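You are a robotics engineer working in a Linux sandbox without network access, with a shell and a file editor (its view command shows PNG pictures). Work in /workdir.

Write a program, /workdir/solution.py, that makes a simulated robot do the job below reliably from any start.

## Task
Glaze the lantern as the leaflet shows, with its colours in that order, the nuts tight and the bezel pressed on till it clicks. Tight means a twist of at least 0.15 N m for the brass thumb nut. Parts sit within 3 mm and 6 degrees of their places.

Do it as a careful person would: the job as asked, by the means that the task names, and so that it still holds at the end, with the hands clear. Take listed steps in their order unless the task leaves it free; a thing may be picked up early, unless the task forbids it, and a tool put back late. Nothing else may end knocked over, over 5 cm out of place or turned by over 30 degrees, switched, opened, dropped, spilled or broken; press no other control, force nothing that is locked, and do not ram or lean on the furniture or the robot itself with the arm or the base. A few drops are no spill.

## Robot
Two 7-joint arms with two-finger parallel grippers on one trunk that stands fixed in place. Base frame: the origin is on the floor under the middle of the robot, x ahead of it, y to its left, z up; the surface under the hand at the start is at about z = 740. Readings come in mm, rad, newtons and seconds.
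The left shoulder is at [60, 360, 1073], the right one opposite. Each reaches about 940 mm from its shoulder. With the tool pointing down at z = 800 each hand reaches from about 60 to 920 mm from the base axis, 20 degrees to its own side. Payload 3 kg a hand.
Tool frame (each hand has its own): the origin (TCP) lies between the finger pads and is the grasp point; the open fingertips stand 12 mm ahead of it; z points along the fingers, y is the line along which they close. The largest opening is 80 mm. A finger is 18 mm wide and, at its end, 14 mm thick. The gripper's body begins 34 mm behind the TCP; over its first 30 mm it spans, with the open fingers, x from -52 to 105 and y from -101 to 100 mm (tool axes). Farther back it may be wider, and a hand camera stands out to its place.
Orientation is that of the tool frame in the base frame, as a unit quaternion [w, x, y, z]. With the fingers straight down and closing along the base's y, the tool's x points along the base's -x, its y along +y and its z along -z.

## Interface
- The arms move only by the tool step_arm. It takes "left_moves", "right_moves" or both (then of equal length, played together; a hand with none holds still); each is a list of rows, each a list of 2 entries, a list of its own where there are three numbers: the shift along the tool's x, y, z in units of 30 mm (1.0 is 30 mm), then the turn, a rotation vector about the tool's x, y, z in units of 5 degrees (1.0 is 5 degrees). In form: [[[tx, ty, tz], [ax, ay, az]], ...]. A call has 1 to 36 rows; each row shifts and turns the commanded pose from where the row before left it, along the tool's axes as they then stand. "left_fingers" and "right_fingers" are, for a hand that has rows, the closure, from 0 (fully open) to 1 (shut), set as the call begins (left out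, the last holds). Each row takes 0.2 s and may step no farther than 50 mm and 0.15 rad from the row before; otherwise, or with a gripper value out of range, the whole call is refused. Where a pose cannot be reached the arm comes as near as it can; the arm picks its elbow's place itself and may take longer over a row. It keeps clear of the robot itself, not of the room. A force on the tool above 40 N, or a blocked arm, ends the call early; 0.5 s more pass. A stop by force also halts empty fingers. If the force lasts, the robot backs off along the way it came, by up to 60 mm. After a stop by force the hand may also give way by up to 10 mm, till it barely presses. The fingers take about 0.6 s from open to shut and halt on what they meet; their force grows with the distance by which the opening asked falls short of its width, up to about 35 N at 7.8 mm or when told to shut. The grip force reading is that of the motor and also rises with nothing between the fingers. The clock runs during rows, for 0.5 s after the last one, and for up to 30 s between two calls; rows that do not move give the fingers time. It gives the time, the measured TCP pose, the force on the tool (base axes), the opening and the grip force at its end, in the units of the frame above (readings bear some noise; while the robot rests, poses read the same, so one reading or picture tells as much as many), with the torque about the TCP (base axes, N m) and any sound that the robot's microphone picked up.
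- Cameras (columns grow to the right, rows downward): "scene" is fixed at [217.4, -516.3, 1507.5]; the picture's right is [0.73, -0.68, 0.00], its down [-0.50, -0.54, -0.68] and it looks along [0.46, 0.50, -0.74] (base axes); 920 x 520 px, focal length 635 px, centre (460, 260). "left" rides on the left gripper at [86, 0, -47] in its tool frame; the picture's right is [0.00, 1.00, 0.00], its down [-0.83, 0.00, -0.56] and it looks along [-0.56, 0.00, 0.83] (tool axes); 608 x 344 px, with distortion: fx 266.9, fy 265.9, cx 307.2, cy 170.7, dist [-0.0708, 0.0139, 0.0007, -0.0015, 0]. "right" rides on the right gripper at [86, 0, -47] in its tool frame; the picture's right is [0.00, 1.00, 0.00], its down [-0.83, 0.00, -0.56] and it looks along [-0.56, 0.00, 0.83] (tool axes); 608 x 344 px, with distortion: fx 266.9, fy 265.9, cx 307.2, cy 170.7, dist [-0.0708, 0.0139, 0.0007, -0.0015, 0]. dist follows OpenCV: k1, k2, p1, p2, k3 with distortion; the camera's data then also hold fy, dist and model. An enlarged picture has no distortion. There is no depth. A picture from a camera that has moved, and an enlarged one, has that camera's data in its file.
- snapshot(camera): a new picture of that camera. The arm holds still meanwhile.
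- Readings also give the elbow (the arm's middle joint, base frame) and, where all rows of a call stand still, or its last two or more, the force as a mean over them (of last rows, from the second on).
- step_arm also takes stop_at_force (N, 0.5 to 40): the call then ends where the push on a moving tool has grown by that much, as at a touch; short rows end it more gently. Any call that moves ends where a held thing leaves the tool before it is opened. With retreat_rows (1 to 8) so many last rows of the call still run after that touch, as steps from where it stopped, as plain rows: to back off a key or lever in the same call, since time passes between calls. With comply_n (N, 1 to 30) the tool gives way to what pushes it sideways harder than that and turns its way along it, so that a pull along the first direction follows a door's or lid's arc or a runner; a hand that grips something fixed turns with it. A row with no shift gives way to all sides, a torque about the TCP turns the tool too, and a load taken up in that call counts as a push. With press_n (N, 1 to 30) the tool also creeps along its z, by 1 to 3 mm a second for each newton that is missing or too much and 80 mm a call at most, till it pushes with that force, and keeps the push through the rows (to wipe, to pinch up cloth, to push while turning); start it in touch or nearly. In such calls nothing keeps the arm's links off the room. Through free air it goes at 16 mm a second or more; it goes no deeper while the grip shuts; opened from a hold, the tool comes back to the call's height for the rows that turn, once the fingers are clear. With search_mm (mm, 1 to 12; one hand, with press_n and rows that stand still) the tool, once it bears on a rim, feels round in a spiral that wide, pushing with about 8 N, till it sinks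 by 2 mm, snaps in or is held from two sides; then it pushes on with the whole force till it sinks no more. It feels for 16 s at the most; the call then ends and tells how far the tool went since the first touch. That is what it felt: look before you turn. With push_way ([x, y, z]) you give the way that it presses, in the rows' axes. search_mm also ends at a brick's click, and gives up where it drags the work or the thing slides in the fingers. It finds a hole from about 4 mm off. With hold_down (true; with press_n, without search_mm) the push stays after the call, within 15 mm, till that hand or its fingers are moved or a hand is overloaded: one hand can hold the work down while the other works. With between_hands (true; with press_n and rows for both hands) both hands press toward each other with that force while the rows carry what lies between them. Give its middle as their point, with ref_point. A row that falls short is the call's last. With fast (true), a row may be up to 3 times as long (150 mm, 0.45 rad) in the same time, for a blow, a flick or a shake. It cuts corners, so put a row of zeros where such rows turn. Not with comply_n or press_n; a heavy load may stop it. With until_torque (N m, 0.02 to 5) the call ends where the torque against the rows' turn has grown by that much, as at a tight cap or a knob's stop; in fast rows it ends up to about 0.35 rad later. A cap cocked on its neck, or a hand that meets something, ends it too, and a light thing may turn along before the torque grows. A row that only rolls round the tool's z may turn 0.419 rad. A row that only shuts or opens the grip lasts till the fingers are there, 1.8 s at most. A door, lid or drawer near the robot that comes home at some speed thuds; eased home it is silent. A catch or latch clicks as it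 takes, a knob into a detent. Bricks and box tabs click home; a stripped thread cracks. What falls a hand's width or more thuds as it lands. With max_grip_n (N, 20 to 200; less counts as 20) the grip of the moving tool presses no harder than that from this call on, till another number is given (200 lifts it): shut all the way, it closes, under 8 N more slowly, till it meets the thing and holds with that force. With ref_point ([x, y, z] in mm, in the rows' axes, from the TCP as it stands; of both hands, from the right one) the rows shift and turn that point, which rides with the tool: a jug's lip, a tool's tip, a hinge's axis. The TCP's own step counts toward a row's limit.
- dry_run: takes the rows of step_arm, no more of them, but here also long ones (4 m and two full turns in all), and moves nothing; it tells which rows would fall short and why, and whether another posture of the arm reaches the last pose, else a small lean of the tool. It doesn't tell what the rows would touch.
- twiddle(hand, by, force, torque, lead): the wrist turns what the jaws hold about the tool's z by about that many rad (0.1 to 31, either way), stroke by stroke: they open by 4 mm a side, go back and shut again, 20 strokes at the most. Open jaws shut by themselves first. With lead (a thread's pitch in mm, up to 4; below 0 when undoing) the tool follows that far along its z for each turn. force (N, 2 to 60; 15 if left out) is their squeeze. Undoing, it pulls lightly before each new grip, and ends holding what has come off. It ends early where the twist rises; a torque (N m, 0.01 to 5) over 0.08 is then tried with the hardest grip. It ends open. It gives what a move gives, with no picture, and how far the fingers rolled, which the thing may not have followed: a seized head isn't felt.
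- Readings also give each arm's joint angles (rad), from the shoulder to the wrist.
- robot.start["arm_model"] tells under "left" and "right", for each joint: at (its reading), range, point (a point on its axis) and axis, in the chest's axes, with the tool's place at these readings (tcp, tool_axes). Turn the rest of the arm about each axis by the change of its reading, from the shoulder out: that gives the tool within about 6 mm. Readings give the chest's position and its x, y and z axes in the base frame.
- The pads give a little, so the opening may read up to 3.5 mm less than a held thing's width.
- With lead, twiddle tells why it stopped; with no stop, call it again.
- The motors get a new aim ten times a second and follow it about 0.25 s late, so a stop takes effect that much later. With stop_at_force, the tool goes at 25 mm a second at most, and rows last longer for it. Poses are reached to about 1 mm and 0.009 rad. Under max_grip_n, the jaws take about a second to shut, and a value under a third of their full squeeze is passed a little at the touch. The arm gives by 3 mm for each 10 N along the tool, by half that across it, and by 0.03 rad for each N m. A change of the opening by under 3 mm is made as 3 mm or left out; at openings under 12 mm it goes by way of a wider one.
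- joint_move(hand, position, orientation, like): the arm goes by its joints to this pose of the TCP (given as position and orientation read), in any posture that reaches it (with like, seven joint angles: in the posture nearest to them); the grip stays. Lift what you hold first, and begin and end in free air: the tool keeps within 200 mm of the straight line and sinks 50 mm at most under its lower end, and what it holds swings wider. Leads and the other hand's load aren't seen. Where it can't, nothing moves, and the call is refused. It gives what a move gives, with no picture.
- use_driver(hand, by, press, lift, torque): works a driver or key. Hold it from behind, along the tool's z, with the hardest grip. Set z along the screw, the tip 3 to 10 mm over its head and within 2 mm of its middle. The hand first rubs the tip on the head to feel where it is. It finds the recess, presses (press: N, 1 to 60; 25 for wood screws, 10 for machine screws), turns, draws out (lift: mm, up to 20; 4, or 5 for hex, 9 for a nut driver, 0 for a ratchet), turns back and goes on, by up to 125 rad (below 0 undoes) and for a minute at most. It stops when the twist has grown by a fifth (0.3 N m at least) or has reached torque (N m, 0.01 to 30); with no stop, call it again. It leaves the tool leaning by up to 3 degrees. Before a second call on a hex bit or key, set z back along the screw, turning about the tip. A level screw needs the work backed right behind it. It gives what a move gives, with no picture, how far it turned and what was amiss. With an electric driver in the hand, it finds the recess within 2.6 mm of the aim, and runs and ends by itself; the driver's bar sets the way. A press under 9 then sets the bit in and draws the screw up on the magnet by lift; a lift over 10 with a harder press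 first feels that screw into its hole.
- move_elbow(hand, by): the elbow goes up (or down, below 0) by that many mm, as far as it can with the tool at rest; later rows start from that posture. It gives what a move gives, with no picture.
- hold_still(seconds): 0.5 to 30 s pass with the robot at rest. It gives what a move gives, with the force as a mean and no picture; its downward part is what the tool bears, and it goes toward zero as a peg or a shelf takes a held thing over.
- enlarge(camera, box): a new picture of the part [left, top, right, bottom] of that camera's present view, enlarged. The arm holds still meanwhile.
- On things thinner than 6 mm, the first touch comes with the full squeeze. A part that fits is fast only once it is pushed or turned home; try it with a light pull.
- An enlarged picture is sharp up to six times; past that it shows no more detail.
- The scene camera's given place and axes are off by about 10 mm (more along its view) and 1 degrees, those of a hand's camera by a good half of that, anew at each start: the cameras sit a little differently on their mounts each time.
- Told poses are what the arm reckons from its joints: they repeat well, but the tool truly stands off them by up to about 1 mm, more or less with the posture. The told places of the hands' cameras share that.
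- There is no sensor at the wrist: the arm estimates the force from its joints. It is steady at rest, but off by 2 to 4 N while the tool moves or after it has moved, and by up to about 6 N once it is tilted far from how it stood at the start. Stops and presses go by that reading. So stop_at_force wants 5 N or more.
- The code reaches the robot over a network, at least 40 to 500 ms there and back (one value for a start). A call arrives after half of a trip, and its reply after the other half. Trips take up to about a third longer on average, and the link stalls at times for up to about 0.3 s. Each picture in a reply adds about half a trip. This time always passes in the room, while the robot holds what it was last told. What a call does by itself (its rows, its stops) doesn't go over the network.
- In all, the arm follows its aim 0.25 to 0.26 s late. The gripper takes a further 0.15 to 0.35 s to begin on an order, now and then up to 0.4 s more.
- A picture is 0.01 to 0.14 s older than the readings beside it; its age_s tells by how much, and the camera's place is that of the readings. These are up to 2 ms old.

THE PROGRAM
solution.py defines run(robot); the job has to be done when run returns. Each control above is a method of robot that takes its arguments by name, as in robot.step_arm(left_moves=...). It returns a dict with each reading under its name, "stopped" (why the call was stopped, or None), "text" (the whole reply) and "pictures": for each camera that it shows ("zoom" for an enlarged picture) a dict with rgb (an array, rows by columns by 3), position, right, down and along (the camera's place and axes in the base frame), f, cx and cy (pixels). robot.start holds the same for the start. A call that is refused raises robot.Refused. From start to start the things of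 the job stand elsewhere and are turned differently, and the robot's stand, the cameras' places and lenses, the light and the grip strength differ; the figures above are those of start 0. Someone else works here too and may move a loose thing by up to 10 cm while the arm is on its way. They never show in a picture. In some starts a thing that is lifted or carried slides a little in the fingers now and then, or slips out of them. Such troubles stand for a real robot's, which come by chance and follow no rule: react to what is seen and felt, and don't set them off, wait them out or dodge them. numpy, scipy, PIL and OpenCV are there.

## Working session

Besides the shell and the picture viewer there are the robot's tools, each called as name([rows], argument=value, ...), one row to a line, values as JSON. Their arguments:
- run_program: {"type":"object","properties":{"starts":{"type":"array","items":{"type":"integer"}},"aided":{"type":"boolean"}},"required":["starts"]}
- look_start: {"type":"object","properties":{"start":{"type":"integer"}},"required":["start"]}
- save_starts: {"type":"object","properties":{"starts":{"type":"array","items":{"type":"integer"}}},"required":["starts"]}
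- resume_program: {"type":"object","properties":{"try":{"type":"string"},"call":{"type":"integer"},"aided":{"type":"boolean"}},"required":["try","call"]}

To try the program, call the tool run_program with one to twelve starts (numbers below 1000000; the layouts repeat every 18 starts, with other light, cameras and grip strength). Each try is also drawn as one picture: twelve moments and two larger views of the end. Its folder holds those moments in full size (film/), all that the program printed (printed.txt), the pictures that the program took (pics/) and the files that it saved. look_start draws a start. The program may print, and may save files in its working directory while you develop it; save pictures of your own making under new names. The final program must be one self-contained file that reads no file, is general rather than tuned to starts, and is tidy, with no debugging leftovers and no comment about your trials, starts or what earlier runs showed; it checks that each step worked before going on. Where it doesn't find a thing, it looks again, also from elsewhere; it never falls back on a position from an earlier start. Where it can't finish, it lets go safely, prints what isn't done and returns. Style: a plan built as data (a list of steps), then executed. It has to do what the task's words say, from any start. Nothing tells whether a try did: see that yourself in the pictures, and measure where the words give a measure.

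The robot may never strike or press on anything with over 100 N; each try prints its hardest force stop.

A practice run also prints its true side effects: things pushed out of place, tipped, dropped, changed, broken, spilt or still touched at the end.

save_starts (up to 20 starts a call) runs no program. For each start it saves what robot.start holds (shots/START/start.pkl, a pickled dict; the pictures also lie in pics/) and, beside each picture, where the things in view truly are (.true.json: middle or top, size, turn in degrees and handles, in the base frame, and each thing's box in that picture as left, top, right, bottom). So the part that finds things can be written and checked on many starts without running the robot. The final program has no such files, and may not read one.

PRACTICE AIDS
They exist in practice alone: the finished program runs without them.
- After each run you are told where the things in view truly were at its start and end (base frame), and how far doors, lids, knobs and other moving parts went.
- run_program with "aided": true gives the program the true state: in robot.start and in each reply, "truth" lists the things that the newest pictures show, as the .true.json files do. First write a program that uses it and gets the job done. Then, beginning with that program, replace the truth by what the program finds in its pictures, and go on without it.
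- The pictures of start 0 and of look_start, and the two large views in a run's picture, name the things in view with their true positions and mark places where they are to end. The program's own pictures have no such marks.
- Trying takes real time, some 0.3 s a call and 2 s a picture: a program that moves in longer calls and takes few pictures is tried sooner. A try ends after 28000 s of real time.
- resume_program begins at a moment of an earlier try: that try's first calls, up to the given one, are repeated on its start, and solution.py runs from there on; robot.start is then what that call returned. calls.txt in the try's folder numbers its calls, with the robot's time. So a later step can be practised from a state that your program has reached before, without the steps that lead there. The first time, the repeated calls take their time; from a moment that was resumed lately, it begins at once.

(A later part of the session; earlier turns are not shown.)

```bash
cd /workdir; for s in 272 275; do echo "#### $s"; grep -v "^ *[0-9]*    \(\.\|sup\|elbow\)" runs/027_start$s/log.txt | sed -n '/DROP/,$p' | grep -v sweep | cut -c1-170 | head -60; done
```

```text
#### 272
 238  DROP green pane 3
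 241  LOOK 
 268  LIE green pane True slant 42 at [-124.2 255.2 26.1] [0.57 0.57 0.56 0.57 0.62] true-est [0.9 0.2 0.9] tilt 42
 268 == 3 green pane -120 right cost 2 w3 tilt 0 drop 0.0 stroke 0 from [-100 125] call 137 wall 558
 285  pick d [-0.3 0.4 0.0 -0.0 -0.0 -0.4] true-est [0.9 -0.1 1.2]
 292  hover v49 sup 0.55 d [-0.9 -1.1 1.3 0.3 0.1 -0.4] base d [1.0 0.1 -0.3 -0.0] at [770.3 -150.3 759.7 0.1] true-est [-0.1 0.9 -0.5]
 303  check v51 sup 0.46 d [-0.2 0.0 -0.2 -0.0 -0.0 0.0] base d [0.2 -0.6 0.1 0.1] at [770.5 -150.9 759.8 0.1] true-est [0.1 -0.0 0.4]
 303 == 4 blue pane -60 right cost 1 w3 tilt 0 drop 0.0 stroke 0 from [-166 126] call 155 wall 637
 317  pick d [-0.7 0.7 0.1 -0.0 0.0 -0.1] true-est [1.1 -0.3 1.2]
 324  hover v54 sup 0.71 d [-0.6 -0.8 1.3 -0.4 -0.4 -0.9] base d [-0.9 0.4 -0.4 0.1] at [769.6 -150.5 759.4 0.3] true-est [1.0 -0.5 0.0]
 329  hover v56 sup 0.62 d [0.6 0.8 -0.3 0.6 -0.1 0.3] base d [0.2 0.1 -0.1 0.0] at [769.8 -150.4 759.3 0.3] true-est [0.3 -0.8 0.5]
 339  check v58 sup 0.50 d [-0.6 0.0 -0.1 -0.0 -0.0 0.1] base d [-0.4 0.8 -0.0 -0.2] at [769.4 -149.6 759.3 0.1] true-est [-0.0 -0.8 0.8]
 339 == 5 orange pane -0 right cost 20 w3 tilt 10 drop 3.6 stroke 0 from [-100 304] call 179 wall 717
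 353  pick d [2.0 0.1 0.0 -0.0 0.0 -1.1] true-est [-0.1 0.6 0.8] tilt 2
 361  hover v61 sup 0.69 d [-0.8 0.6 0.4 -0.3 -0.1 0.5] base d [0.1 -0.5 -0.3 -0.1] at [769.5 -150.1 759.0 -0.0] true-est [1.4 -0.7 0.4]
 371  check v63 sup 0.67 d [-0.4 -0.0 -0.4 0.0 -0.0 0.0] base d [-0.2 -0.4 0.0 -0.0] at [769.3 -150.5 759.0 -0.0] true-est [0.3 0.1 1.4]
 371 == 6 green pane 60 left cost 66 w3 tilt 30 drop 22.5 stroke 0 from [-148 255] call 197 wall 782
 379  pick d [0.8 0.1 -0.0 -0.0 0.0 -0.5] true-est [-2.5 0.3 -3.7] tilt 51
 382  LOOK 
 406  LIE green pane True slant 50 at [-128.1 254.8 23.8] [0.62 0.62 0.63 0.62 0.64] true-est [0.8 0.7 0.2] tilt 51
 406    dry r False right hand would fall short: row 8, 9, 10, 11, 12, 13, 14, 15, 16, 17 (row 8: the arm would meet the other arm; short by 48.0 mm and 0.0 rad; another 
 406    dry r False right hand would fall short: row 8, 9, 10, 11, 12, 13, 14, 15, 16, 17 (row 8: the arm would meet the other arm; short by 34.0 mm and 0.017 rad; anothe
 406    dry l True 
 406  RESCUE 56s bite 57 lift 0.0 pick y-180 t-25 -> y-0 t15
 406 == 6 turn green pane left cost 178 w60 tilt 90 -> 90 hand y-180 t-25 -> y-0 t15 to [65 290] call 218
 448  pick d [-0.3 -0.0 -0.8 -0.1 -0.0 -0.0] true-est [1.2 0.8 1.0] tilt 51
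 462  LOOK 
 485  LIE green pane True slant 90 at [26.8 289.8 1.2] [0.75 0.75 0.73 0.74 0.79] true-est [0.9 0.7 0.8] tilt 90
 485    dry r False right hand would fall short: row 9, 10, 11, 12, 13, 14, 15, 16, 17, 18, 19, 20, 21, 22, 23, 24, 25, 26, 27 (row 9: the arm would meet the other arm; s
 485    dry r False right hand would fall short: row 10, 11, 12, 13, 14, 15, 16, 17, 18, 19, 20, 21, 22, 23, 24, 25, 26 (row 10: the arm would meet the other arm; short b
 485    dry l True 
 485  RESCUE 85s bite 54 lift 6.1 pick y-90 t-0 -> y-90 t0
 485 == 6 turn green pane left cost 167 w70 tilt 90 -> 90 hand y-90 t-0 -> y-90 t0 to [65 290] call 244
 532  pick d [-0.1 0.6 -0.3 0.0 -0.0 -0.0] true-est [0.6 1.3 0.7] tilt 90
 540  LOOK 
 563  LIE green pane True slant 90 at [28.8 290.8 1.1] [0.70 0.72 0.69 0.71 0.78] true-est [0.9 0.7 0.9] tilt 90
 563    dry r False right hand would fall short: row 10, 11, 12, 13, 14, 15, 16, 17, 18, 19, 20, 21, 22, 23, 24, 25, 26, 27 (row 10: the arm would meet the other arm; sho
 563    dry r False right hand would fall short: row 10, 11, 12, 13, 14, 15, 16, 17, 18, 19, 20, 21, 22, 23, 24, 25, 26, 27 (row 10: the arm would meet the other arm; sho
 563    dry r False right hand would fall short: row 10, 11, 12, 13, 14, 15, 16, 17, 18, 19, 20, 21, 22, 23, 24, 25, 26 (row 10: the arm would meet the other arm; short b
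 563    dry l True 
 563  RESCUE 73s bite 54 lift 6.1 pick y-90 t-0 -> y-90 t0
 563 == 6 turn green pane left cost 167 w70 tilt 90 -> 90 hand y-90 t-0 -> y-90 t0 to [65 290] call 271
 607  pick d [0.2 -0.8 -0.1 -0.0 0.0 -0.0] true-est [0.8 1.5 0.7] tilt 90
 614  LOOK 
 638  LIE green pane True slant 90 at [29.4 291.2 1.2] [0.74 0.74 0.74 0.73 0.78] true-est [0.2 0.3 0.8] tilt 90
 638    dry r False right hand would fall short: row 9, 10, 11, 12, 13, 14, 15, 16, 17, 18, 19, 20, 21, 22, 23, 24, 25, 26, 27 (row 9: the arm would meet the other arm; s
 638    dry r False right hand would fall short: row 10, 11, 12, 13, 14, 15, 16, 17, 18, 19, 20, 21, 22, 23, 24, 25, 26 (row 10: the arm would meet the other arm; short b
 638    dry l True 
 638  RESCUE 71s bite 54 lift 6.1 pick y-90 t-0 -> y-90 t0
 638 == 6 turn green pane left cost 167 w70 tilt 90 -> 90 hand y-90 t-0 -> y-90 t0 to [65 290] call 297
 681  pick d [0.2 -1.0 0.0 0.1 0.0 -0.0] true-est [0.2 1.4 0.6] tilt 90
 688  LOOK 
 711  LIE green pane True slant 90 at [29.3 291.6 1.2] [0.77 0.74 0.76 0.76 0.81] true-est [0.4 0.9 0.8] tilt 90
 711    dry r False right hand would fall short: row 10, 11, 12, 13, 14, 15, 16, 17, 18, 19, 20, 21, 22, 23, 24, 25, 26, 27 (row 10: the arm would meet the other arm; sho
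 711    dry r False right hand would fall short: row 10, 11, 12, 13, 14, 15, 16, 17, 18, 19, 20, 21, 22, 23, 24, 25, 26, 27 (row 10: the arm would meet the other arm; sho
 711    dry r False right hand would fall short: row 10, 11, 12, 13, 14, 15, 16, 17, 18, 19, 20, 21, 22, 23, 24, 25, 26 (row 10: the arm would meet the other arm; short b
 711    dry l True 
 711  RESCUE 70s bite 54 lift 6.1 pick y-90 t-0 -> y-90 t0
 711 == 6 turn green pane left cost 167 w70 tilt 90 -> 90 hand y-90 t-0 -> y-90 t0 to [65 290] call 323
 752  pick d [0.1 -0.9 -0.1 0.0 0.0 -0.0] true-est [0.3 1.8 0.7] tilt 90
#### 275
 256  DROP green pane 4
 259  LOOK 
 281  LIE green pane True slant 82 at [-114.6 100.1 13.9] [0.73 0.72 0.71 0.73 0.78] true-est [-0.2 0.8 -0.2] tilt 97
 281  RESCUE 35s None
 281 == 3 green pane -120 right cost 2 w3 tilt 0 drop 0.0 stroke 0 from [-166 305] call 139 wall 606
 321  pick d [-0.9 -0.5 -0.0 0.0 -0.0 -0.1] true-est [0.8 0.5 -0.6]
 329  hover v51 sup 0.59 d [-1.1 -1.1 0.9 0.1 0.0 -0.6] base d [-0.4 -1.7 -0.1 -0.0] at [770.4 -201.5 760.1 -0.0] true-est [-0.3 1.8 -1.3]
 340  check v53 sup 0.30 d [-0.5 0.0 0.4 0.0 -0.0 0.1] base d [0.0 -0.4 0.4 0.1] at [770.4 -201.9 760.5 0.1] true-est [0.2 1.4 -0.5]
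 340 == 4 blue pane -60 right cost 1 w3 tilt 0 drop 0.0 stroke 0 from [-100 216] call 155 wall 692
 354  pick d [-1.4 -0.4 -0.0 0.0 -0.0 0.5] true-est [1.3 0.9 -0.5]
 361  hover v56 sup 0.64 d [0.2 1.5 -13.0 0.4 -0.6 0.1] base d [-0.9 1.3 -0.2 0.1] at [769.5 -200.6 760.3 0.1] true-est [1.3 -0.7 -1.5]
 373  check v58 sup 0.57 d [-0.8 0.0 -0.4 -0.0 -0.0 0.2] base d [-0.5 0.1 -0.1 0.0] at [769.0 -200.5 760.2 0.2] true-est [0.4 0.4 0.1]
 373 == 5 orange pane -0 right cost 11 w3 tilt 0 drop 0.0 stroke 0 from [-164 215] call 174 wall 760
 386  pick d [-1.1 -1.9 -0.1 0.0 -0.0 -0.3] true-est [1.0 2.1 -0.7]
 388    HEARD ['heard: thud']
 388  DROP orange pane 3
 391  LOOK 
 417  LIE orange pane True slant 90 at [-108.2 244.7 15.5] [0.84 0.84 0.84 0.84 0.87] true-est [1.2 -0.2 -0.7] tilt 90
 417    dry l True 
 417  RESCUE 56s bite 54 lift 0.0 pick y-114 t-0 -> y-0 t0
 417 == 5 turn orange pane left cost 157 w60 tilt 90 -> 90 hand y-114 t-0 -> y-0 t0 to [66 290] call 201
 458  pick d [-0.0 0.2 -0.7 0.0 -0.0 0.0] true-est [1.6 0.3 -0.7] tilt 90
 468  LOOK 
 489  LIE orange pane True slant 90 at [29.3 291.6 1.9] [0.79 0.80 0.80 0.80 0.82] true-est [0.6 -0.1 -1.1] tilt 90
 489    dry r False right hand would fall short: row 6, 7, 8, 9, 10, 11, 12, 13, 14, 15, 16, 17, 18, 19 (row 6: the arm would meet the other arm; short by 25.0 mm and 0.1
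 489    dry r False right hand would fall short: row 6, 7, 8, 9, 10, 11, 12, 13, 14, 15, 16, 17, 18, 19 (row 6: the arm would meet the other arm; short by 25.0 mm and 0.1
 489    dry r False right hand would fall short: row 6, 7, 8, 9, 10, 11, 12, 13, 14, 15, 16, 17, 18, 19, 20 (row 6: the arm would meet the other arm; short by 12.0 mm and
 489    dry r False right hand would fall short: row 7, 8, 9, 10, 11, 12, 13, 14, 15, 16, 17, 18, 19, 20, 21, 22, 23, 24, 25, 26, 27, 28, 29, 30, 31, 32 (row 7: the arm w
 489    dry r False right hand would fall short: row 6, 7, 8, 9, 10, 11, 12, 13, 14, 15, 16, 17, 18, 19 (row 6: the arm would meet the other arm; short by 6.0 mm and 0.03
 489    dry r False right hand would fall short: row 6, 7, 8, 9, 10, 11, 12, 13, 14, 15, 16, 17, 18, 19 (row 6: the arm would meet the other arm; short by 5.0 mm and 0.01
 489    dry r False right hand would fall short: row 7, 8, 9, 10, 11, 12, 13, 14, 15, 16, 17, 18, 19, 20, 21, 22, 23, 24, 25, 26, 27, 28, 29, 30, 31, 32, 33 (row 7: the a
 489    dry r False right hand would fall short: row 7, 8, 9, 10, 11, 12, 13, 14, 15, 16, 17, 18, 19, 20, 21, 22, 23, 24, 25, 26, 27, 28, 29, 30, 31, 32 (row 7: the arm w
 489    dry r False right hand would fall short: row 6, 7, 8, 9, 10, 11, 12, 13, 14, 15, 16, 17, 18 (row 6: the arm would meet the other arm; short by 9.0 mm and 0.052 ra
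 489    dry l True 
 489  RESCUE 122s bite 54 lift 5.4 pick y-0 t0 -> y-0 t0
 489 == 5 turn orange pane left cost 157 w60 tilt 90 -> 90 hand y-0 t0 -> y-0 t0 to [66 290] call 233
 534  pick d [-0.3 0.5 -0.4 -0.0 0.0 -0.0] true-est [0.3 -0.5 -0.8] tilt 90
 542  LOOK 
 562  LIE orange pane True slant 90 at [29.9 289.7 2.0] [0.81 0.81 0.81 0.81 0.82] true-est [1.1 -0.1 -1.2] tilt 90
 562    dry r False right hand would fall short: row 6, 7, 8, 9, 10, 11, 12, 13, 14, 15, 16, 17, 18, 19, 20 (row 6: the arm would meet the other arm; short by 13.0 mm and
 562    dry r False right hand would fall short: row 7, 8, 9, 10, 11, 12, 13, 14, 15, 16, 17, 18, 19, 20, 21, 22, 23, 24, 25, 26, 27, 28, 29, 30, 31, 32 (row 7: the arm w
 562    dry r False right hand would fall short: row 6, 7, 8, 9, 10, 11, 12, 13, 14, 15, 16, 17, 18, 19 (row 6: the arm would meet the other arm; short by 28.0 mm and 0.1
 562    dry r False right hand would fall short: row 6, 7, 8, 9, 10, 11, 12, 13, 14, 15, 16, 17, 18, 19 (row 6: the arm would meet the other arm; short by 8.0 mm and 0.03
 562    dry r False right hand would fall short: row 6, 7, 8, 9, 10, 11, 12, 13, 14, 15, 16, 17, 18, 19 (row 6: the arm would meet the other arm; short by 26.0 mm and 0.1
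 562    dry r False right hand would fall short: row 7, 8, 9, 10, 11, 12, 13, 14, 15, 16, 17, 18, 19, 20, 21, 22, 23, 24, 25, 26, 27, 28, 29, 30, 31, 32, 33 (row 7: the a
 562    dry r False right hand would fall short: row 6, 7, 8, 9, 10, 11, 12, 13, 14, 15, 16, 17, 18, 19 (row 6: the arm would meet the other arm; short by 8.0 mm and 0.03
 562    dry r False right hand would fall short: row 7, 8, 9, 10, 11, 12, 13, 14, 15, 16, 17, 18, 19, 20, 21, 22, 23, 24, 25, 26, 27, 28, 29, 30, 31, 32 (row 7: the arm w
 562    dry r False right hand would fall short: row 6, 7, 8, 9, 10, 11, 12, 13, 14, 15, 16, 17, 18, 19 (row 6: the arm would meet the other arm; short by 13.0 mm and 0.0
 562    dry l True 
 562  RESCUE 121s bite 54 lift 5.4 pick y0 t0 -> y-0 t-0
 562 == 5 turn orange pane left cost 157 w60 tilt 90 -> 90 hand y0 t0 -> y-0 t-0 to [66 290] call 265
 606  pick d [0.2 -0.1 -0.3 0.0 -0.0 -0.0] true-est [0.8 -0.2 -1.0] tilt 90
 614  LOOK 
 636  LIE orange pane True slant 90 at [31.1 290.5 1.8] [0.85 0.84 0.84 0.85 0.87] true-est [0.9 0.1 -1.0] tilt 90
 636    dry r False right hand would fall short: row 7, 8, 9, 10, 11, 12, 13, 14, 15, 16, 17, 18, 19, 20, 21, 22, 23, 24, 25, 26, 27, 28, 29, 30, 31, 32 (row 7: the arm w
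 636    dry r False right hand would fall short: row 6, 7, 8, 9, 10, 11, 12, 13, 14, 15, 16, 17, 18, 19 (row 6: the arm would meet the other arm; short by 5.0 mm and 0.01
 636    dry r False right hand would fall short: row 6, 7, 8, 9, 10, 11, 12, 13, 14, 15, 16, 17, 18, 19 (row 6: the arm would meet the other arm; short by 23.0 mm and 0.1
 636    dry r False right hand would fall short: row 6, 7, 8, 9, 10, 11, 12, 13, 14, 15, 16, 17, 18, 19 (row 6: the arm would meet the other arm; short by 25.0 mm and 0.1
 636    dry r False right hand would fall short: row 6, 7, 8, 9, 10, 11, 12, 13, 14, 15, 16, 17, 18, 19 (row 6: the arm would meet the other arm; short by 5.0 mm and 0.01
 636    dry r False right hand would fall short: row 7, 8, 9, 10, 11, 12, 13, 14, 15, 16, 17, 18, 19, 20, 21, 22, 23, 24, 25, 26, 27, 28, 29, 30, 31, 32, 33 (row 7: the a
```

```bash
cd /workdir; ls; ls dev; wc -l dev/s[0-6]*.py; cat dev/build.sh; ls runs | tail -8
```

```text
dev
dev_bak_0300
dev_bak_0430
dev_bak_0540
dev_bak_0700
dev_bak_0900
pics
runs
shots
solution.py
start0
ba0.py
base.py
build.sh
cal009.pkl
core0.py
dbg.py
e1.py
e10.py
e11.py
e12.py
e13.py
e14.py
e15.py
e16.py
e17.py
e18.py
e19.py
e2.py
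e3.py
e4.py
e5.py
e6.py
e7.py
e8.py
e9.py
f1.py
f2.py
f3.py
fell.py
hov.py
ids.py
kin.py
layout.py
lg.sh
m1.py
m2.py
m9.py
meas.py
mont.py
nuts.py
off.py
old
ortho.py
p1.py
p2.py
p3.py
p4.py
p5.py
p6.py
s0_head.py
s1_geom.py
s2_kit.py
s3_see.py
s4_arm.py
s5_grasp.py
s6_job.py
st1.py
st2.py
st3.py
st4.py
st5.py
st6.py
st7.py
st8.py
sub.py
t1.py
t2.py
t3.py
t4.py
t5.py
t6.py
t7.py
t8.py
tq.py
trace.py
v1.py
v2.py
x1.py
x2.py
x3.py
x4.py
x5.py
    6 dev/s0_head.py
  116 dev/s1_geom.py
  172 dev/s2_kit.py
  382 dev/s3_see.py
  203 dev/s4_arm.py
  232 dev/s5_grasp.py
  509 dev/s6_job.py
 1620 total
#!/bin/bash
# build.sh final | build.sh dev [STOP] [state.pkl]
cd /workdir; cat dev/s[0-9]_*.py > solution.py
if [ "$1" != final ]; then cat dev/trace.py >> solution.py; echo "STOP = ${2:-99}; SKIP = '$SKIP'.split()" >> solution.py
[ -n "$EXTRA" ] && cat $EXTRA >> solution.py
if [ -n "$3" ]; then python3 -c "
import pickle;b=open('$3','rb').read();print('STATE = pickle.loads(%r)'%b);import sys;print('resume at call',pickle.loads(b)['call'],file=sys.stderr)" >> solution.py; else echo "STATE = None" >> solution.py; fi; fi
python3 -c "import solution" && wc -l solution.py
026_start260
026_start262
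026_start263
026_start264
027_start270
027_start272
027_start275
027_start281
```

```bash
cd /workdir; cat dev/s6_job.py
```

```text
# ---------------------------------------------------------------- the job

BOARD_GUESS = 760
FARTHEST_STUD, LONGEST_PULL = 862, 42
TOUCH, SNAP_FORCES = 9, (30, 36)
TIGHT, JAMMED = .24, .42
FREE_TURNS, MOST_TURNS = 5.9, 11
ATTEMPTS = 8
NUDGES = ((0, 0), (0, 0), (0, 1.3), (0, -1.3), (1.1, 0), (-1.1, 0), (0, 2.6), (0, -2.6))

# Views of the frame: turn from the arm's bearing, tilt, distance, and how far aside the camera aims.
FRAME_VIEWS = ((-50, 0, 260, 60), (20, 15, 300, -110), (95, -5, 260, 70), (165, -15, 250, -40))

# Turns from the arm's bearing for the views of a search, for further ones, and for those from close by.
SEARCH_TURNS, FURTHER_TURNS, CLOSE_TURNS = (-40, 10, 60), (-15, 100), (150, 45, -60)

# Spots on the board, in its axes, where a toppled thing may be laid aside.
SPOTS = block((-50, -10, 30), (-290, -220, -150, 150, 220, 290), (0,))


class Lost(Trouble):
    """A thing is not where it was thought to be."""


class Stuck(Trouble):
    """A thing keeps catching over its seat."""


class Job:
    def __init__(self, robot):
        self.arms = self.left, self.right = Arm(robot, "left"), Arm(robot, "right")
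        self.scene, self.frame, self.board, self.level = [], None, None, BOARD_GUESS
        self.held = self.taken_from = None
        self.failures = Trouble, robot.Refused

    def all_of(self, kind, fitted=False):
        return [thing for thing in self.scene if thing.kind is kind and thing.fitted == fitted]

    def other(self, arm):
        return self.left if arm is self.right else self.right

    # Getting about

    def way_to(self, arm, start, end, load=None):
        """Poses that take the hand, and the load that it holds, over everything."""
        carried = [carry(self.held, np.vstack(load.kind.bodies))] if load else []
        depth = max(-(np.vstack([arm_points(80)] + carried) @ tool[2, :3]).min() for tool in (start, end))
        top = max((thing.corners()[:, 2].max() for thing in self.scene if thing not in (load, self.board)),
                  default=self.level + 200)
        return arm.route(start, end, top + depth + 15) + [end]

    def travel(self, arm, tool, gap=None, carrying=None):
        if distance(arm.aim, tool) < 2.5 and angle_between(arm.aim, tool) < 1:
            return
        for _ in range(2):
            arrived = arm.follow(self.way_to(arm, arm.aim, tool, carrying and carrying.thing), gap)
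            arm.lift_elbow()
            arm.settle()
            if carrying:
                self.check_grip(carrying)
            if arrived:
                return
        raise Trouble(f"the {arm.side} arm did not get through")

    def park(self, arm):
        self.travel(arm, attitude(0, 0, (600, 560 * arm.outward, self.level + 270)))

    def look_from(self, arm, target, yaw, tilt, away, points=None):
        """Takes the hand to where it sees the target, as nearly as it can, and takes a picture."""
        tool = arm.viewpoint(target, yaw, tilt, away)
        tool = raised(tool, Obstacles(self.scene).lift(carry(raised(tool, -25), hand_points(80))))
        self.travel(arm, arm.within_reach(tool, EASY_STRETCH), 0)
        return arm.look(points)

    def look_round(self, site, turns, away, points=None):
        """Pictures of the site from several sides, taken by the nearer hand."""
        arm = min(self.arms, key=lambda each: np.linalg.norm(site - each.shoulder))
        self.park(self.other(arm))
        return [self.look_from(arm, site, arm.bearing(site) - arm.outward * turn, 0, away, points) for turn in turns]

    # Finding things

    def find_frame(self):
        for arm, x, y in ((self.right, 600, -100), (self.left, 600, 150), (self.right, 500, -350)):
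            self.park(self.other(arm))
            self.travel(arm, attitude(0, 0, (x, y, self.level + 360)), 0)
            view = arm.look()
            for frame in guesses(view, FRAME, self.level, tiles((400, -600), (1000, 600)))[:3]:
                fit([(view, frame)], at_rest(frame), [])
                if support([view], frame, []) > SEEN:
                    frame.fitted = True
                    return frame
        raise Trouble("the lantern's frame was not found")

    def calibrate(self):
        """Looks at the frame from all sides and at the fingers, to learn where it and the two cameras truly are."""
        middle, views, pads = carry(self.frame.pose, (0, 0, 70)), [], []
        beliefs = at_rest(self.frame, 20, 5, 15)
        for arm in (self.right, self.left):
            self.park(self.other(arm))
            beliefs |= as_is(arm.mount, MOUNT_SPREAD)
            for turn, tilt, away, aside in FRAME_VIEWS:
                yaw = arm.bearing(middle) - arm.outward * turn
                target = middle + polar(aside, yaw + 90)
                views.append(self.look_from(arm, target, yaw, tilt, away, self.frame.corners()))
                beliefs |= as_is(views[-1].slack, SLACK_SPREAD)
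                if tilt > 0:
                    view = arm.look(carry(arm.pose, SHUT_PADS.rims[0][0]), 35)
                    view.fingers = []
                    pads.append((view, Thing(SHUT_PADS, arm.pose)))
        sightings = [(view, self.frame) for view in views]
        fit(sightings, beliefs, [], 22, (5, 5, 4, 3))
        fit(sightings + pads, beliefs, [], 4, (3, 2, 1.2, 1))
        turn_to_match(views, self.frame, STUD_SET, self.scene)
        self.level = self.frame.pose[2, 3]

    def missing(self):
        counts = {kind: count - sum(thing.kind is kind for thing in self.scene) for kind, count in PARTS.items()}
        return {kind: count for kind, count in counts.items() if count}

    def search(self, sites, reach):
        """Looks at the sites, from more sides if need be, till all missing things are found; returns those found."""
        views, found = [], []
        for turns in (SEARCH_TURNS, FURTHER_TURNS):
            if not self.missing():
                break
            searched = []
            for site in sites:
                views += self.look_round(site, turns, 340)
                places = [(x, y) for x, y in tiles(site - reach, site + reach) if x < self.board.pose[0, 3] + 150]
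                searched += [(view, places) for view in views[-2:]]
            for kind in self.missing():
                for height, tilt in kind.rests:
                    if kind in self.missing():
                        leads = [guesses(view, kind, self.level + height, places, tilt) for view, places in searched]
                        things = recognise(views, leads, self.missing()[kind], self.scene)
                        self.scene += things
                        found += things
        for thing in found:
            thing.home = thing.pose[:3, 3]
            if thing.kind is ROOF:
                turn_to_match(views, thing, HOLE_SET, self.scene)
            if thing.kind in STANDS and slant(thing.pose) < 10:
                self.scene.append(Thing(STANDS[thing.kind], thing.pose))
        return found

    def halves(self):
        return [self.board.pose[:3, 3] + (-50, y, 20) for y in (200, -200)]

    def survey(self):
        self.frame = self.find_frame()
        self.board = Thing(SURROUNDINGS, pose(self.frame.pose[:3, 3]))
        self.scene += [self.frame, self.board]
        self.calibrate()
        self.board.pose = pose(self.frame.pose[:3, 3], (0, 0, wrap(heading(self.frame.pose), 60)))
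        self.search(self.halves(), 220)

    def draw_near(self):
        """Where a stud is too far off for a hand to turn its nut, slides the frame a little by the opposite post."""
        def reach(angle):
            foot = carry(self.frame.pose, polar(POST_RING, angle))
            return min(((np.hypot(*(foot - arm.shoulder)[:2]), arm) for arm in self.arms), key=lambda entry: entry[0])

        angle = max(STUDS, key=lambda each: reach(each)[0])
        away, arm = reach(angle)
        if away < FARTHEST_STUD:
            return
        post = self.frame.pose @ spin(angle + 180) @ pose((POST_RING - 2, 0, POST_TOP - 28))
        tool = min((post @ attitude(yaw) for yaw in (90, -90)), key=arm.strain)
        self.park(self.other(arm))
        self.travel(arm, raised(tool, 65), 40)
        if arm.feel(tool, 6, TOUCH + 3):
            arm.shut_on(25)
            arm.follow(arm.line(arm.aim, shifted(arm.aim, post[:3, 0] * LONGEST_PULL), 3))
            self.frame.pose = shifted(self.frame.pose, (arm.pose - tool)[:3, 3] * (1, 1, 0))
            arm.open_to(40)
        arm.move(raised(arm.aim, 65), 15)
        self.calibrate()

    def find_plate(self, kind, sites):
        """Looks at one site after the other for a plate that may lie in any way, and measures it from close by."""
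        for site in sites:
            views = self.look_round(site, SEARCH_TURNS, 340)
            for thing in sweep(views, kind, site + (0, 0, 25), (200, 220, 60), self.scene)[:1]:
                around = thing.middle() + block((-45, 45), (-45, 45), (-10, 30))
                if find_lie(self.look_round(thing.middle(), CLOSE_TURNS, 230, around), thing, self.scene):
                    self.scene.append(thing)
                    return

    def find_again(self, lost):
        """Looks for a thing that was moved or has fallen, first near by and then all over the board."""
        self.scene.remove(lost)
        near_by = [np.array([*lost.middle()[:2], self.level + 20])]
        if lost.kind in PLATES:
            self.find_plate(lost.kind, near_by + self.halves())
            return
        for thing in self.search(near_by, 160) + self.search(self.halves(), 220):
            if thing.kind is lost.kind:
                thing.home = lost.home
            if thing.kind.rests is TOPPLES:
                away = 170 + 2 * thing.kind.middle()[2]
                find_posture(self.look_round(thing.middle(), CLOSE_TURNS, away, thing.corners()), thing, self.scene)

    def inspect(self, arm, thing, base, belief, starts):
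        """Measures the thing and what it is fitted on with both cameras; tells how well the thing shows."""
        watcher, before = self.other(arm), base.pose
        points = np.vstack([thing.corners(), base.corners()])
        facing = wrap(heading(thing.pose) * watcher.outward + 67, 180) - 67
        yaw = watcher.outward * (np.clip(facing, -95, -40) if thing.kind in PLATES else -60)
        side = self.look_from(watcher, carry(self.frame.pose, (0, 0, 130)), yaw, 34, 400, points)
        side.fingers += [*arm.fingers(), Thing(HAND, arm.pose)]
        views = [arm.look(points), side]
        measure(views, thing, base, belief, starts, self.scene)
        for each in self.scene:
            if each.fitted and each not in (thing, base):
                each.pose = base.pose @ inverse(before) @ each.pose
        return support(views, thing, self.scene)

    def inspect_held(self, transfer, base):
        """Measures how the thing sits in the fingers; it may have slid down and swung about the line between them."""
        arm, thing, hold = transfer.arm, transfer.thing, transfer.hold
        thing.pose, tool = arm.pose @ self.held, inverse(self.held)
        grip = pose(carry(tool, (0, 0, 5)), (0, 0, heading(tool)))
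        starts = [thing.pose @ grip @ pose((0, 0, -abs(swing)), (0, swing, 0)) @ inverse(grip) for swing in hold.swings]
        self.inspect(arm, thing, base, as_is(thing, (2.5, 1, 6, hold.sway / 3, hold.sway, 1.5), grip), starts)
        self.held = inverse(arm.pose) @ thing.pose

    # Choosing what to do

    def seat(self, step):
        return self.all_of(step.on, True)[0].pose @ step.seat

    def to_seat(self, things, step, later):
        """The best transfer of one of the things for the step, or None. Of the last two, both must reach a seat."""
        def best(for_step, among, without=None):
            scene = [thing for thing in self.scene if thing is not without]
            return best_transfer(self.arms, among, self.seat(for_step), for_step.entry, scene)

        if len(things) != 2:
            return best(step, things)
        last = next(each for each in later if each.kind is step.kind)
        pairs = [(best(step, [one]), best(last, [other], one)) for one, other in (things, things[::-1])]
        return min(pairs, key=lambda pair: sum(each.cost if each else 1000 for each in pair))[0]

    def ways_out(self, thing, step):
        """Transfers for a thing that lies awkwardly: a plate goes to its seat, a round thing home, or either aside."""
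        obstacles = Obstacles([other for other in self.scene if other is not thing])
        ways_on = partial(ways_in, seat=self.seat(step), entry=step.entry) if thing.kind in PLATES else ways_home

        def cost(way_up):
            return next((way.cost for way in ways_on(self.arms, replace(thing, pose=way_up), obstacles)), np.inf)

        thing.pose = min(thing.ways_up(), key=cost)
        yield from itertools.islice(ways_on(self.arms, thing, obstacles), 20)
        if thing.tilt() == 90:
            spots = carry(self.board.pose, SPOTS)
            yield from itertools.islice(ways_aside(self.arms, thing, obstacles, spots, ways_on), 20)

    def rescue(self, things, step):
        """The easiest way out for one of the things that the arm can follow, or None."""
        for thing in things:
            for transfer in self.ways_out(thing, step):
                arm, first, last = transfer.arm, transfer.pick_pose(), transfer.place_pose(self.seat(step))
                if arm.could_follow(self.way_to(arm, arm.aim, first) + self.way_to(arm, first, last)):
                    return transfer
        return None

    def choose(self, step, later):
        """A transfer for the step. What has toppled is seen to first."""
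        if not self.all_of(step.kind):
            self.search(self.halves(), 220)
        toppled = [thing for thing in self.all_of(step.kind) if thing.tilt()]
        upright = [thing for thing in self.all_of(step.kind) if not thing.tilt()]
        transfer = self.rescue(toppled, step)
        if upright and not transfer:
            transfer = self.to_seat(upright, step, later) or self.rescue(filter(Thing.astray, upright), step)
        if not transfer:
            raise Trouble(f"no {step.kind.name} was found that can be brought to its seat")
        return transfer

    # Handling one thing

    def check_grip(self, transfer):
        if not transfer.hold.fits(transfer.arm.gap):
            raise Lost(f"the {transfer.thing.kind.name} is not in the fingers")

    def pick(self, transfer):
        arm, thing, hold = transfer.arm, transfer.thing, transfer.hold
        beyond_middle = (thing.pose - self.frame.pose)[1, 3] * arm.outward < 60
        rescuing = thing.tilt() or transfer.goal is not None
        if beyond_middle or rescuing or distance(self.other(arm).aim, self.frame.pose) < 330:
            self.park(self.other(arm))
        self.travel(arm, raised(transfer.pick_pose(), 70), hold.width + 2 * hold.play)
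        expected, view = thing.pose, arm.look(thing.corners(), 30)
        fit([(view, thing)], at_rest(thing, 2, 2), self.scene, 5)
        if support([view], thing, self.scene) < SEEN or distance(expected, thing.pose) > 5:
            raise Lost(f"the {thing.kind.name} is not where it was")
        tool = transfer.pick_pose()
        arm.move(raised(tool, 22))
        if not any(arm.feel(raised(tool, -hold.sink), 5, TOUCH + 3) or distance(arm.pose, tool) < 3 for _ in range(2)):
            raise Lost(f"something is in the way to the {thing.kind.name}")
        arm.shut_on(hold.width)
        self.check_grip(transfer)
        self.held = inverse(arm.pose) @ thing.pose @ spin(transfer.picking.turn)
        self.held[1, 3] -= carry(self.held, thing.kind.middle())[1]
        self.taken_from = arm.pose @ self.held
        lifted = arm.move(raised(arm.aim, 20), 7)
        self.check_grip(transfer)
        if not lifted:
            raise Lost(f"what the fingers hold is not a loose {thing.kind.name}")

    def insert(self, transfer, step):
        """Holds the thing over its seat, measures both, and lowers it. If it catches, it is lifted and tried anew."""
        arm, thing, hold = transfer.arm, transfer.thing, transfer.hold
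        base, hand = self.all_of(step.on, True)[0], hand_points(hold.width + hold.release)
        obstacles = Obstacles([each for each in self.scene if each is not thing])
        clear = max(step.entry, transfer.placing.lift)

        def seated(nudge=(0, 0)):
            return self.seat(step) @ pose((*nudge, 0)) @ spin(transfer.placing.turn) @ inverse(self.held)

        self.travel(arm, raised(seated(), clear + 14), carrying=transfer)
        for nudge in NUDGES:
            for _ in range(3):
                self.check_grip(transfer)
                before = seated()
                self.inspect_held(transfer, base)
                if np.hypot(*(before - seated())[:2, 3]) < 2.5:
                    break
                arm.move(raised(seated(), clear + 14))
            tool = seated(nudge)
            rest = step.perch + obstacles.lift(carry(raised(tool, step.perch), hand))
            end = rest if rest > step.perch else rest - 2
            arm.move(raised(tool, clear + 4))
            mouth = raised(tool, max(clear - 6, end))
            arm.follow(arm.line(arm.aim, mouth, 2) + arm.line(mouth, raised(tool, end), 5), stop_at_force=TOUCH)
            self.check_grip(transfer)
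            down = arm.pose[2, 3] - tool[2, 3] < rest + step.slack
            if down and (not step.fasten or step.fasten(self, transfer, step)):
                return
            arm.move(raised(arm.aim, tool[2, 3] + clear + 14 - arm.aim[2, 3]), 8)
            arm.move(raised(seated(), clear + 14))
        raise Stuck(f"the {thing.kind.name} does not go in")

    def set_down(self, transfer, place):
        """Lowers the thing onto the board till it touches."""
        arm, tool = transfer.arm, place @ inverse(self.held)
        self.park(self.other(arm))
        self.travel(arm, raised(tool, 25), carrying=transfer)
        arm.feel(raised(tool, -1), 3, TOUCH)
        transfer.thing.pose = place

    def let_go(self, transfer):
        arm = transfer.arm
        arm.open_to(max(arm.gap, transfer.hold.width + transfer.hold.release))
        self.held = None
        over = raised(arm.aim, 24)
        arm.follow(arm.line(arm.aim, over, 8) + arm.line(over, arm.within_reach(raised(over, 50))))

    def confirm(self, transfer, step):
        """Looks, from more sides if need be, whether the thing is fitted; tells whether it is near its seat at all."""
        arm, thing, base = transfer.arm, transfer.thing, self.all_of(step.on, True)[0]
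        for turn in (None, -40, 40):
            if turn:
                self.look_from(arm, thing.middle(), arm.bearing(thing.middle()) + turn, 0, 220)
            thing.pose = self.seat(step) @ spin(transfer.placing.turn)
            shown = self.inspect(arm, thing, base, at_rest(thing, .7, .5, 4), [thing.pose])
            if shown > SEEN and distance(thing.pose, self.seat(step)) < step.tolerance:
                thing.fitted = True
                return True
        if step.fasten:
            raise Trouble(f"the {thing.kind.name} is not seen in its place")
        return shown > SEEN

    def carry_out(self, transfer, step):
        """Picks the thing up and brings it where it is to go. If that fails, it is put back, or at least let go."""
        try:
            self.pick(transfer)
            if transfer.goal is None:
                self.insert(transfer, step)
            else:
                self.set_down(transfer, transfer.goal)
        except self.failures as trouble:
            if self.held is not None and not isinstance(trouble, Lost):
                self.set_down(transfer, self.taken_from)
            raise
        finally:
            self.let_go(transfer)

    def do(self, step, later):
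        for _ in range(ATTEMPTS):
            transfer = self.choose(step, later)
            thing = transfer.thing
            try:
                self.carry_out(transfer, step)
                at_seat = transfer.goal is None
            except (Lost, Stuck):
                at_seat = not step.fasten and np.hypot(*(thing.pose - self.seat(step))[:2, 3]) < 10
            if not (at_seat and self.confirm(transfer, step)):
                self.find_again(thing)
            if thing.fitted:
                return
        raise Trouble(f"the {step.kind.name} could not be fitted")

    # Fastening

    def screw_down(self, transfer, step):
        """Turns the nut, stroke by stroke, till it keeps stopping the hand; tells whether it took the thread."""
        arm, hold, stroke, seat = transfer.arm, transfer.hold, transfer.placing.stroke, self.seat(step)
        gripped, axis = arm.pose, carry(arm.pose, self.held[:3, 3] * (1, 0, 1))[:2]
        if not arm.follow(arc(raised(gripped, -1.5), axis, arm.aim, stroke, 6)):
            return False
        axis, turned, stops = pivot(gripped, arm.pose), stroke, []
        if not arm.holds_fast():
            return False
        self.held, level = None, seat[2, 3] + NUT_GRIP - hold.tip - transfer.picking.lift
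        while turned < MOST_TURNS * 360:
            start = pose((*axis, level), (0, 0, heading(seat) + transfer.placing.turn)) @ transfer.grasp
            arm.open_to(hold.width + hold.release)
            arm.follow(arc(start, axis, arm.aim, 0, 22), fast=True)
            arm.settle()
            arm.shut_on(hold.width)
            if not hold.fits(arm.gap):
                raise Trouble("the fingers miss the nut on its stud")
            gripped, limit = arm.pose, TIGHT if turned > FREE_TURNS * 360 else JAMMED
            free = arm.follow(arc(start, axis, arm.aim, stroke, ROW_TURN), until_torque=limit)
            turned += (heading(gripped) - heading(arm.pose) + 20) % 360 - 20
            if free:
                axis = pivot(gripped, arm.pose)
            stops.append(not free)
            if sum(stops[-5:]) == 4:
                return True
        raise Trouble("the nut does not get tight")

    def press_home(self, transfer, step):
        """Presses the bezel down and eases off again; tells whether it clicked."""
        arm = transfer.arm
        for force in SNAP_FORCES:
            arm.feel(raised(arm.aim, -34), 1, force)
            clicked = arm.heard_click()
            arm.follow(arm.line(arm.aim, raised(arm.pose, 1), 8))
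            if clicked or arm.heard_click():
                return True
        return False


# ---------------------------------------------------------------- the plan

@dataclass
class Step:
    """Fit a thing of this kind at this seat on another, and fasten it if a way to do so is given.

    Entry and perch tell how far over its seat it meets the lantern and comes to rest. It counts as lowered within
    slack of there, and as fitted where it is then seen within tolerance of its seat.
    """
    kind: Kind
    on: Kind
    seat: np.ndarray
    entry: float
    perch: float = 0
    slack: float = 4
    tolerance: float = 3
    fasten: object = None


def in_face(kind, angle, height):
    return Step(kind, FRAME, pose(polar(FACE_RING, angle, height), (0, 0, angle)), POST_TOP - height, slack=8)


def on_stud(angle):
    seat = pose(polar(POST_RING, angle, ROOF_TOP))
    return Step(NUT, FRAME, seat, STUD_TIP - ROOF_TOP, NUT_PERCH, slack=2.5, fasten=Job.screw_down)


PLAN = [
    Step(CANDLE, FRAME, pose((0, 0, FLOOR)), CUP_RIM - FLOOR),
    Step(CHIMNEY, FRAME, pose((0, 0, FLOOR)), 91),
    in_face(ORANGE_PANE, 180, FLOOR),
    in_face(GREEN_PANE, 240, FLOOR),
    in_face(BLUE_PANE, 300, FLOOR),
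    in_face(ORANGE_PANE, 0, FLOOR),
    in_face(GREEN_PANE, 60, FLOOR),
    in_face(BLUE_PANE, 120, FLOOR),
    *(in_face(FRIEZE, angle, PANE_TOP) for angle in (0, 60, 300, 120, 240, 180)),
    Step(ROOF, FRAME, pose((0, 0, POST_TOP)), STUD_TIP - POST_TOP),
    *(on_stud(angle) for angle in STUDS),
    Step(ROUNDEL, ROOF, pose((0, 0, 36)), 3, tolerance=1.9),
    Step(BEZEL, ROOF, pose((0, 0, 24.4)), 15.4, 1.5, fasten=Job.press_home),
]


def run(robot):
    job, to_do = Job(robot), list(PLAN)
    try:
        job.survey()
        job.draw_near()
        while to_do:
            job.do(to_do[0], to_do[1:])
            to_do.pop(0)
        print("The lantern is glazed.")
    except job.failures as trouble:
        print(f"Stopped: {trouble}. Not fitted: {', '.join(step.kind.name for step in to_do)}.")
    for arm in job.arms:
        try:
            job.park(arm)
        except job.failures as trouble:
            print(f"The {arm.side} hand is not parked: {trouble}.")
```

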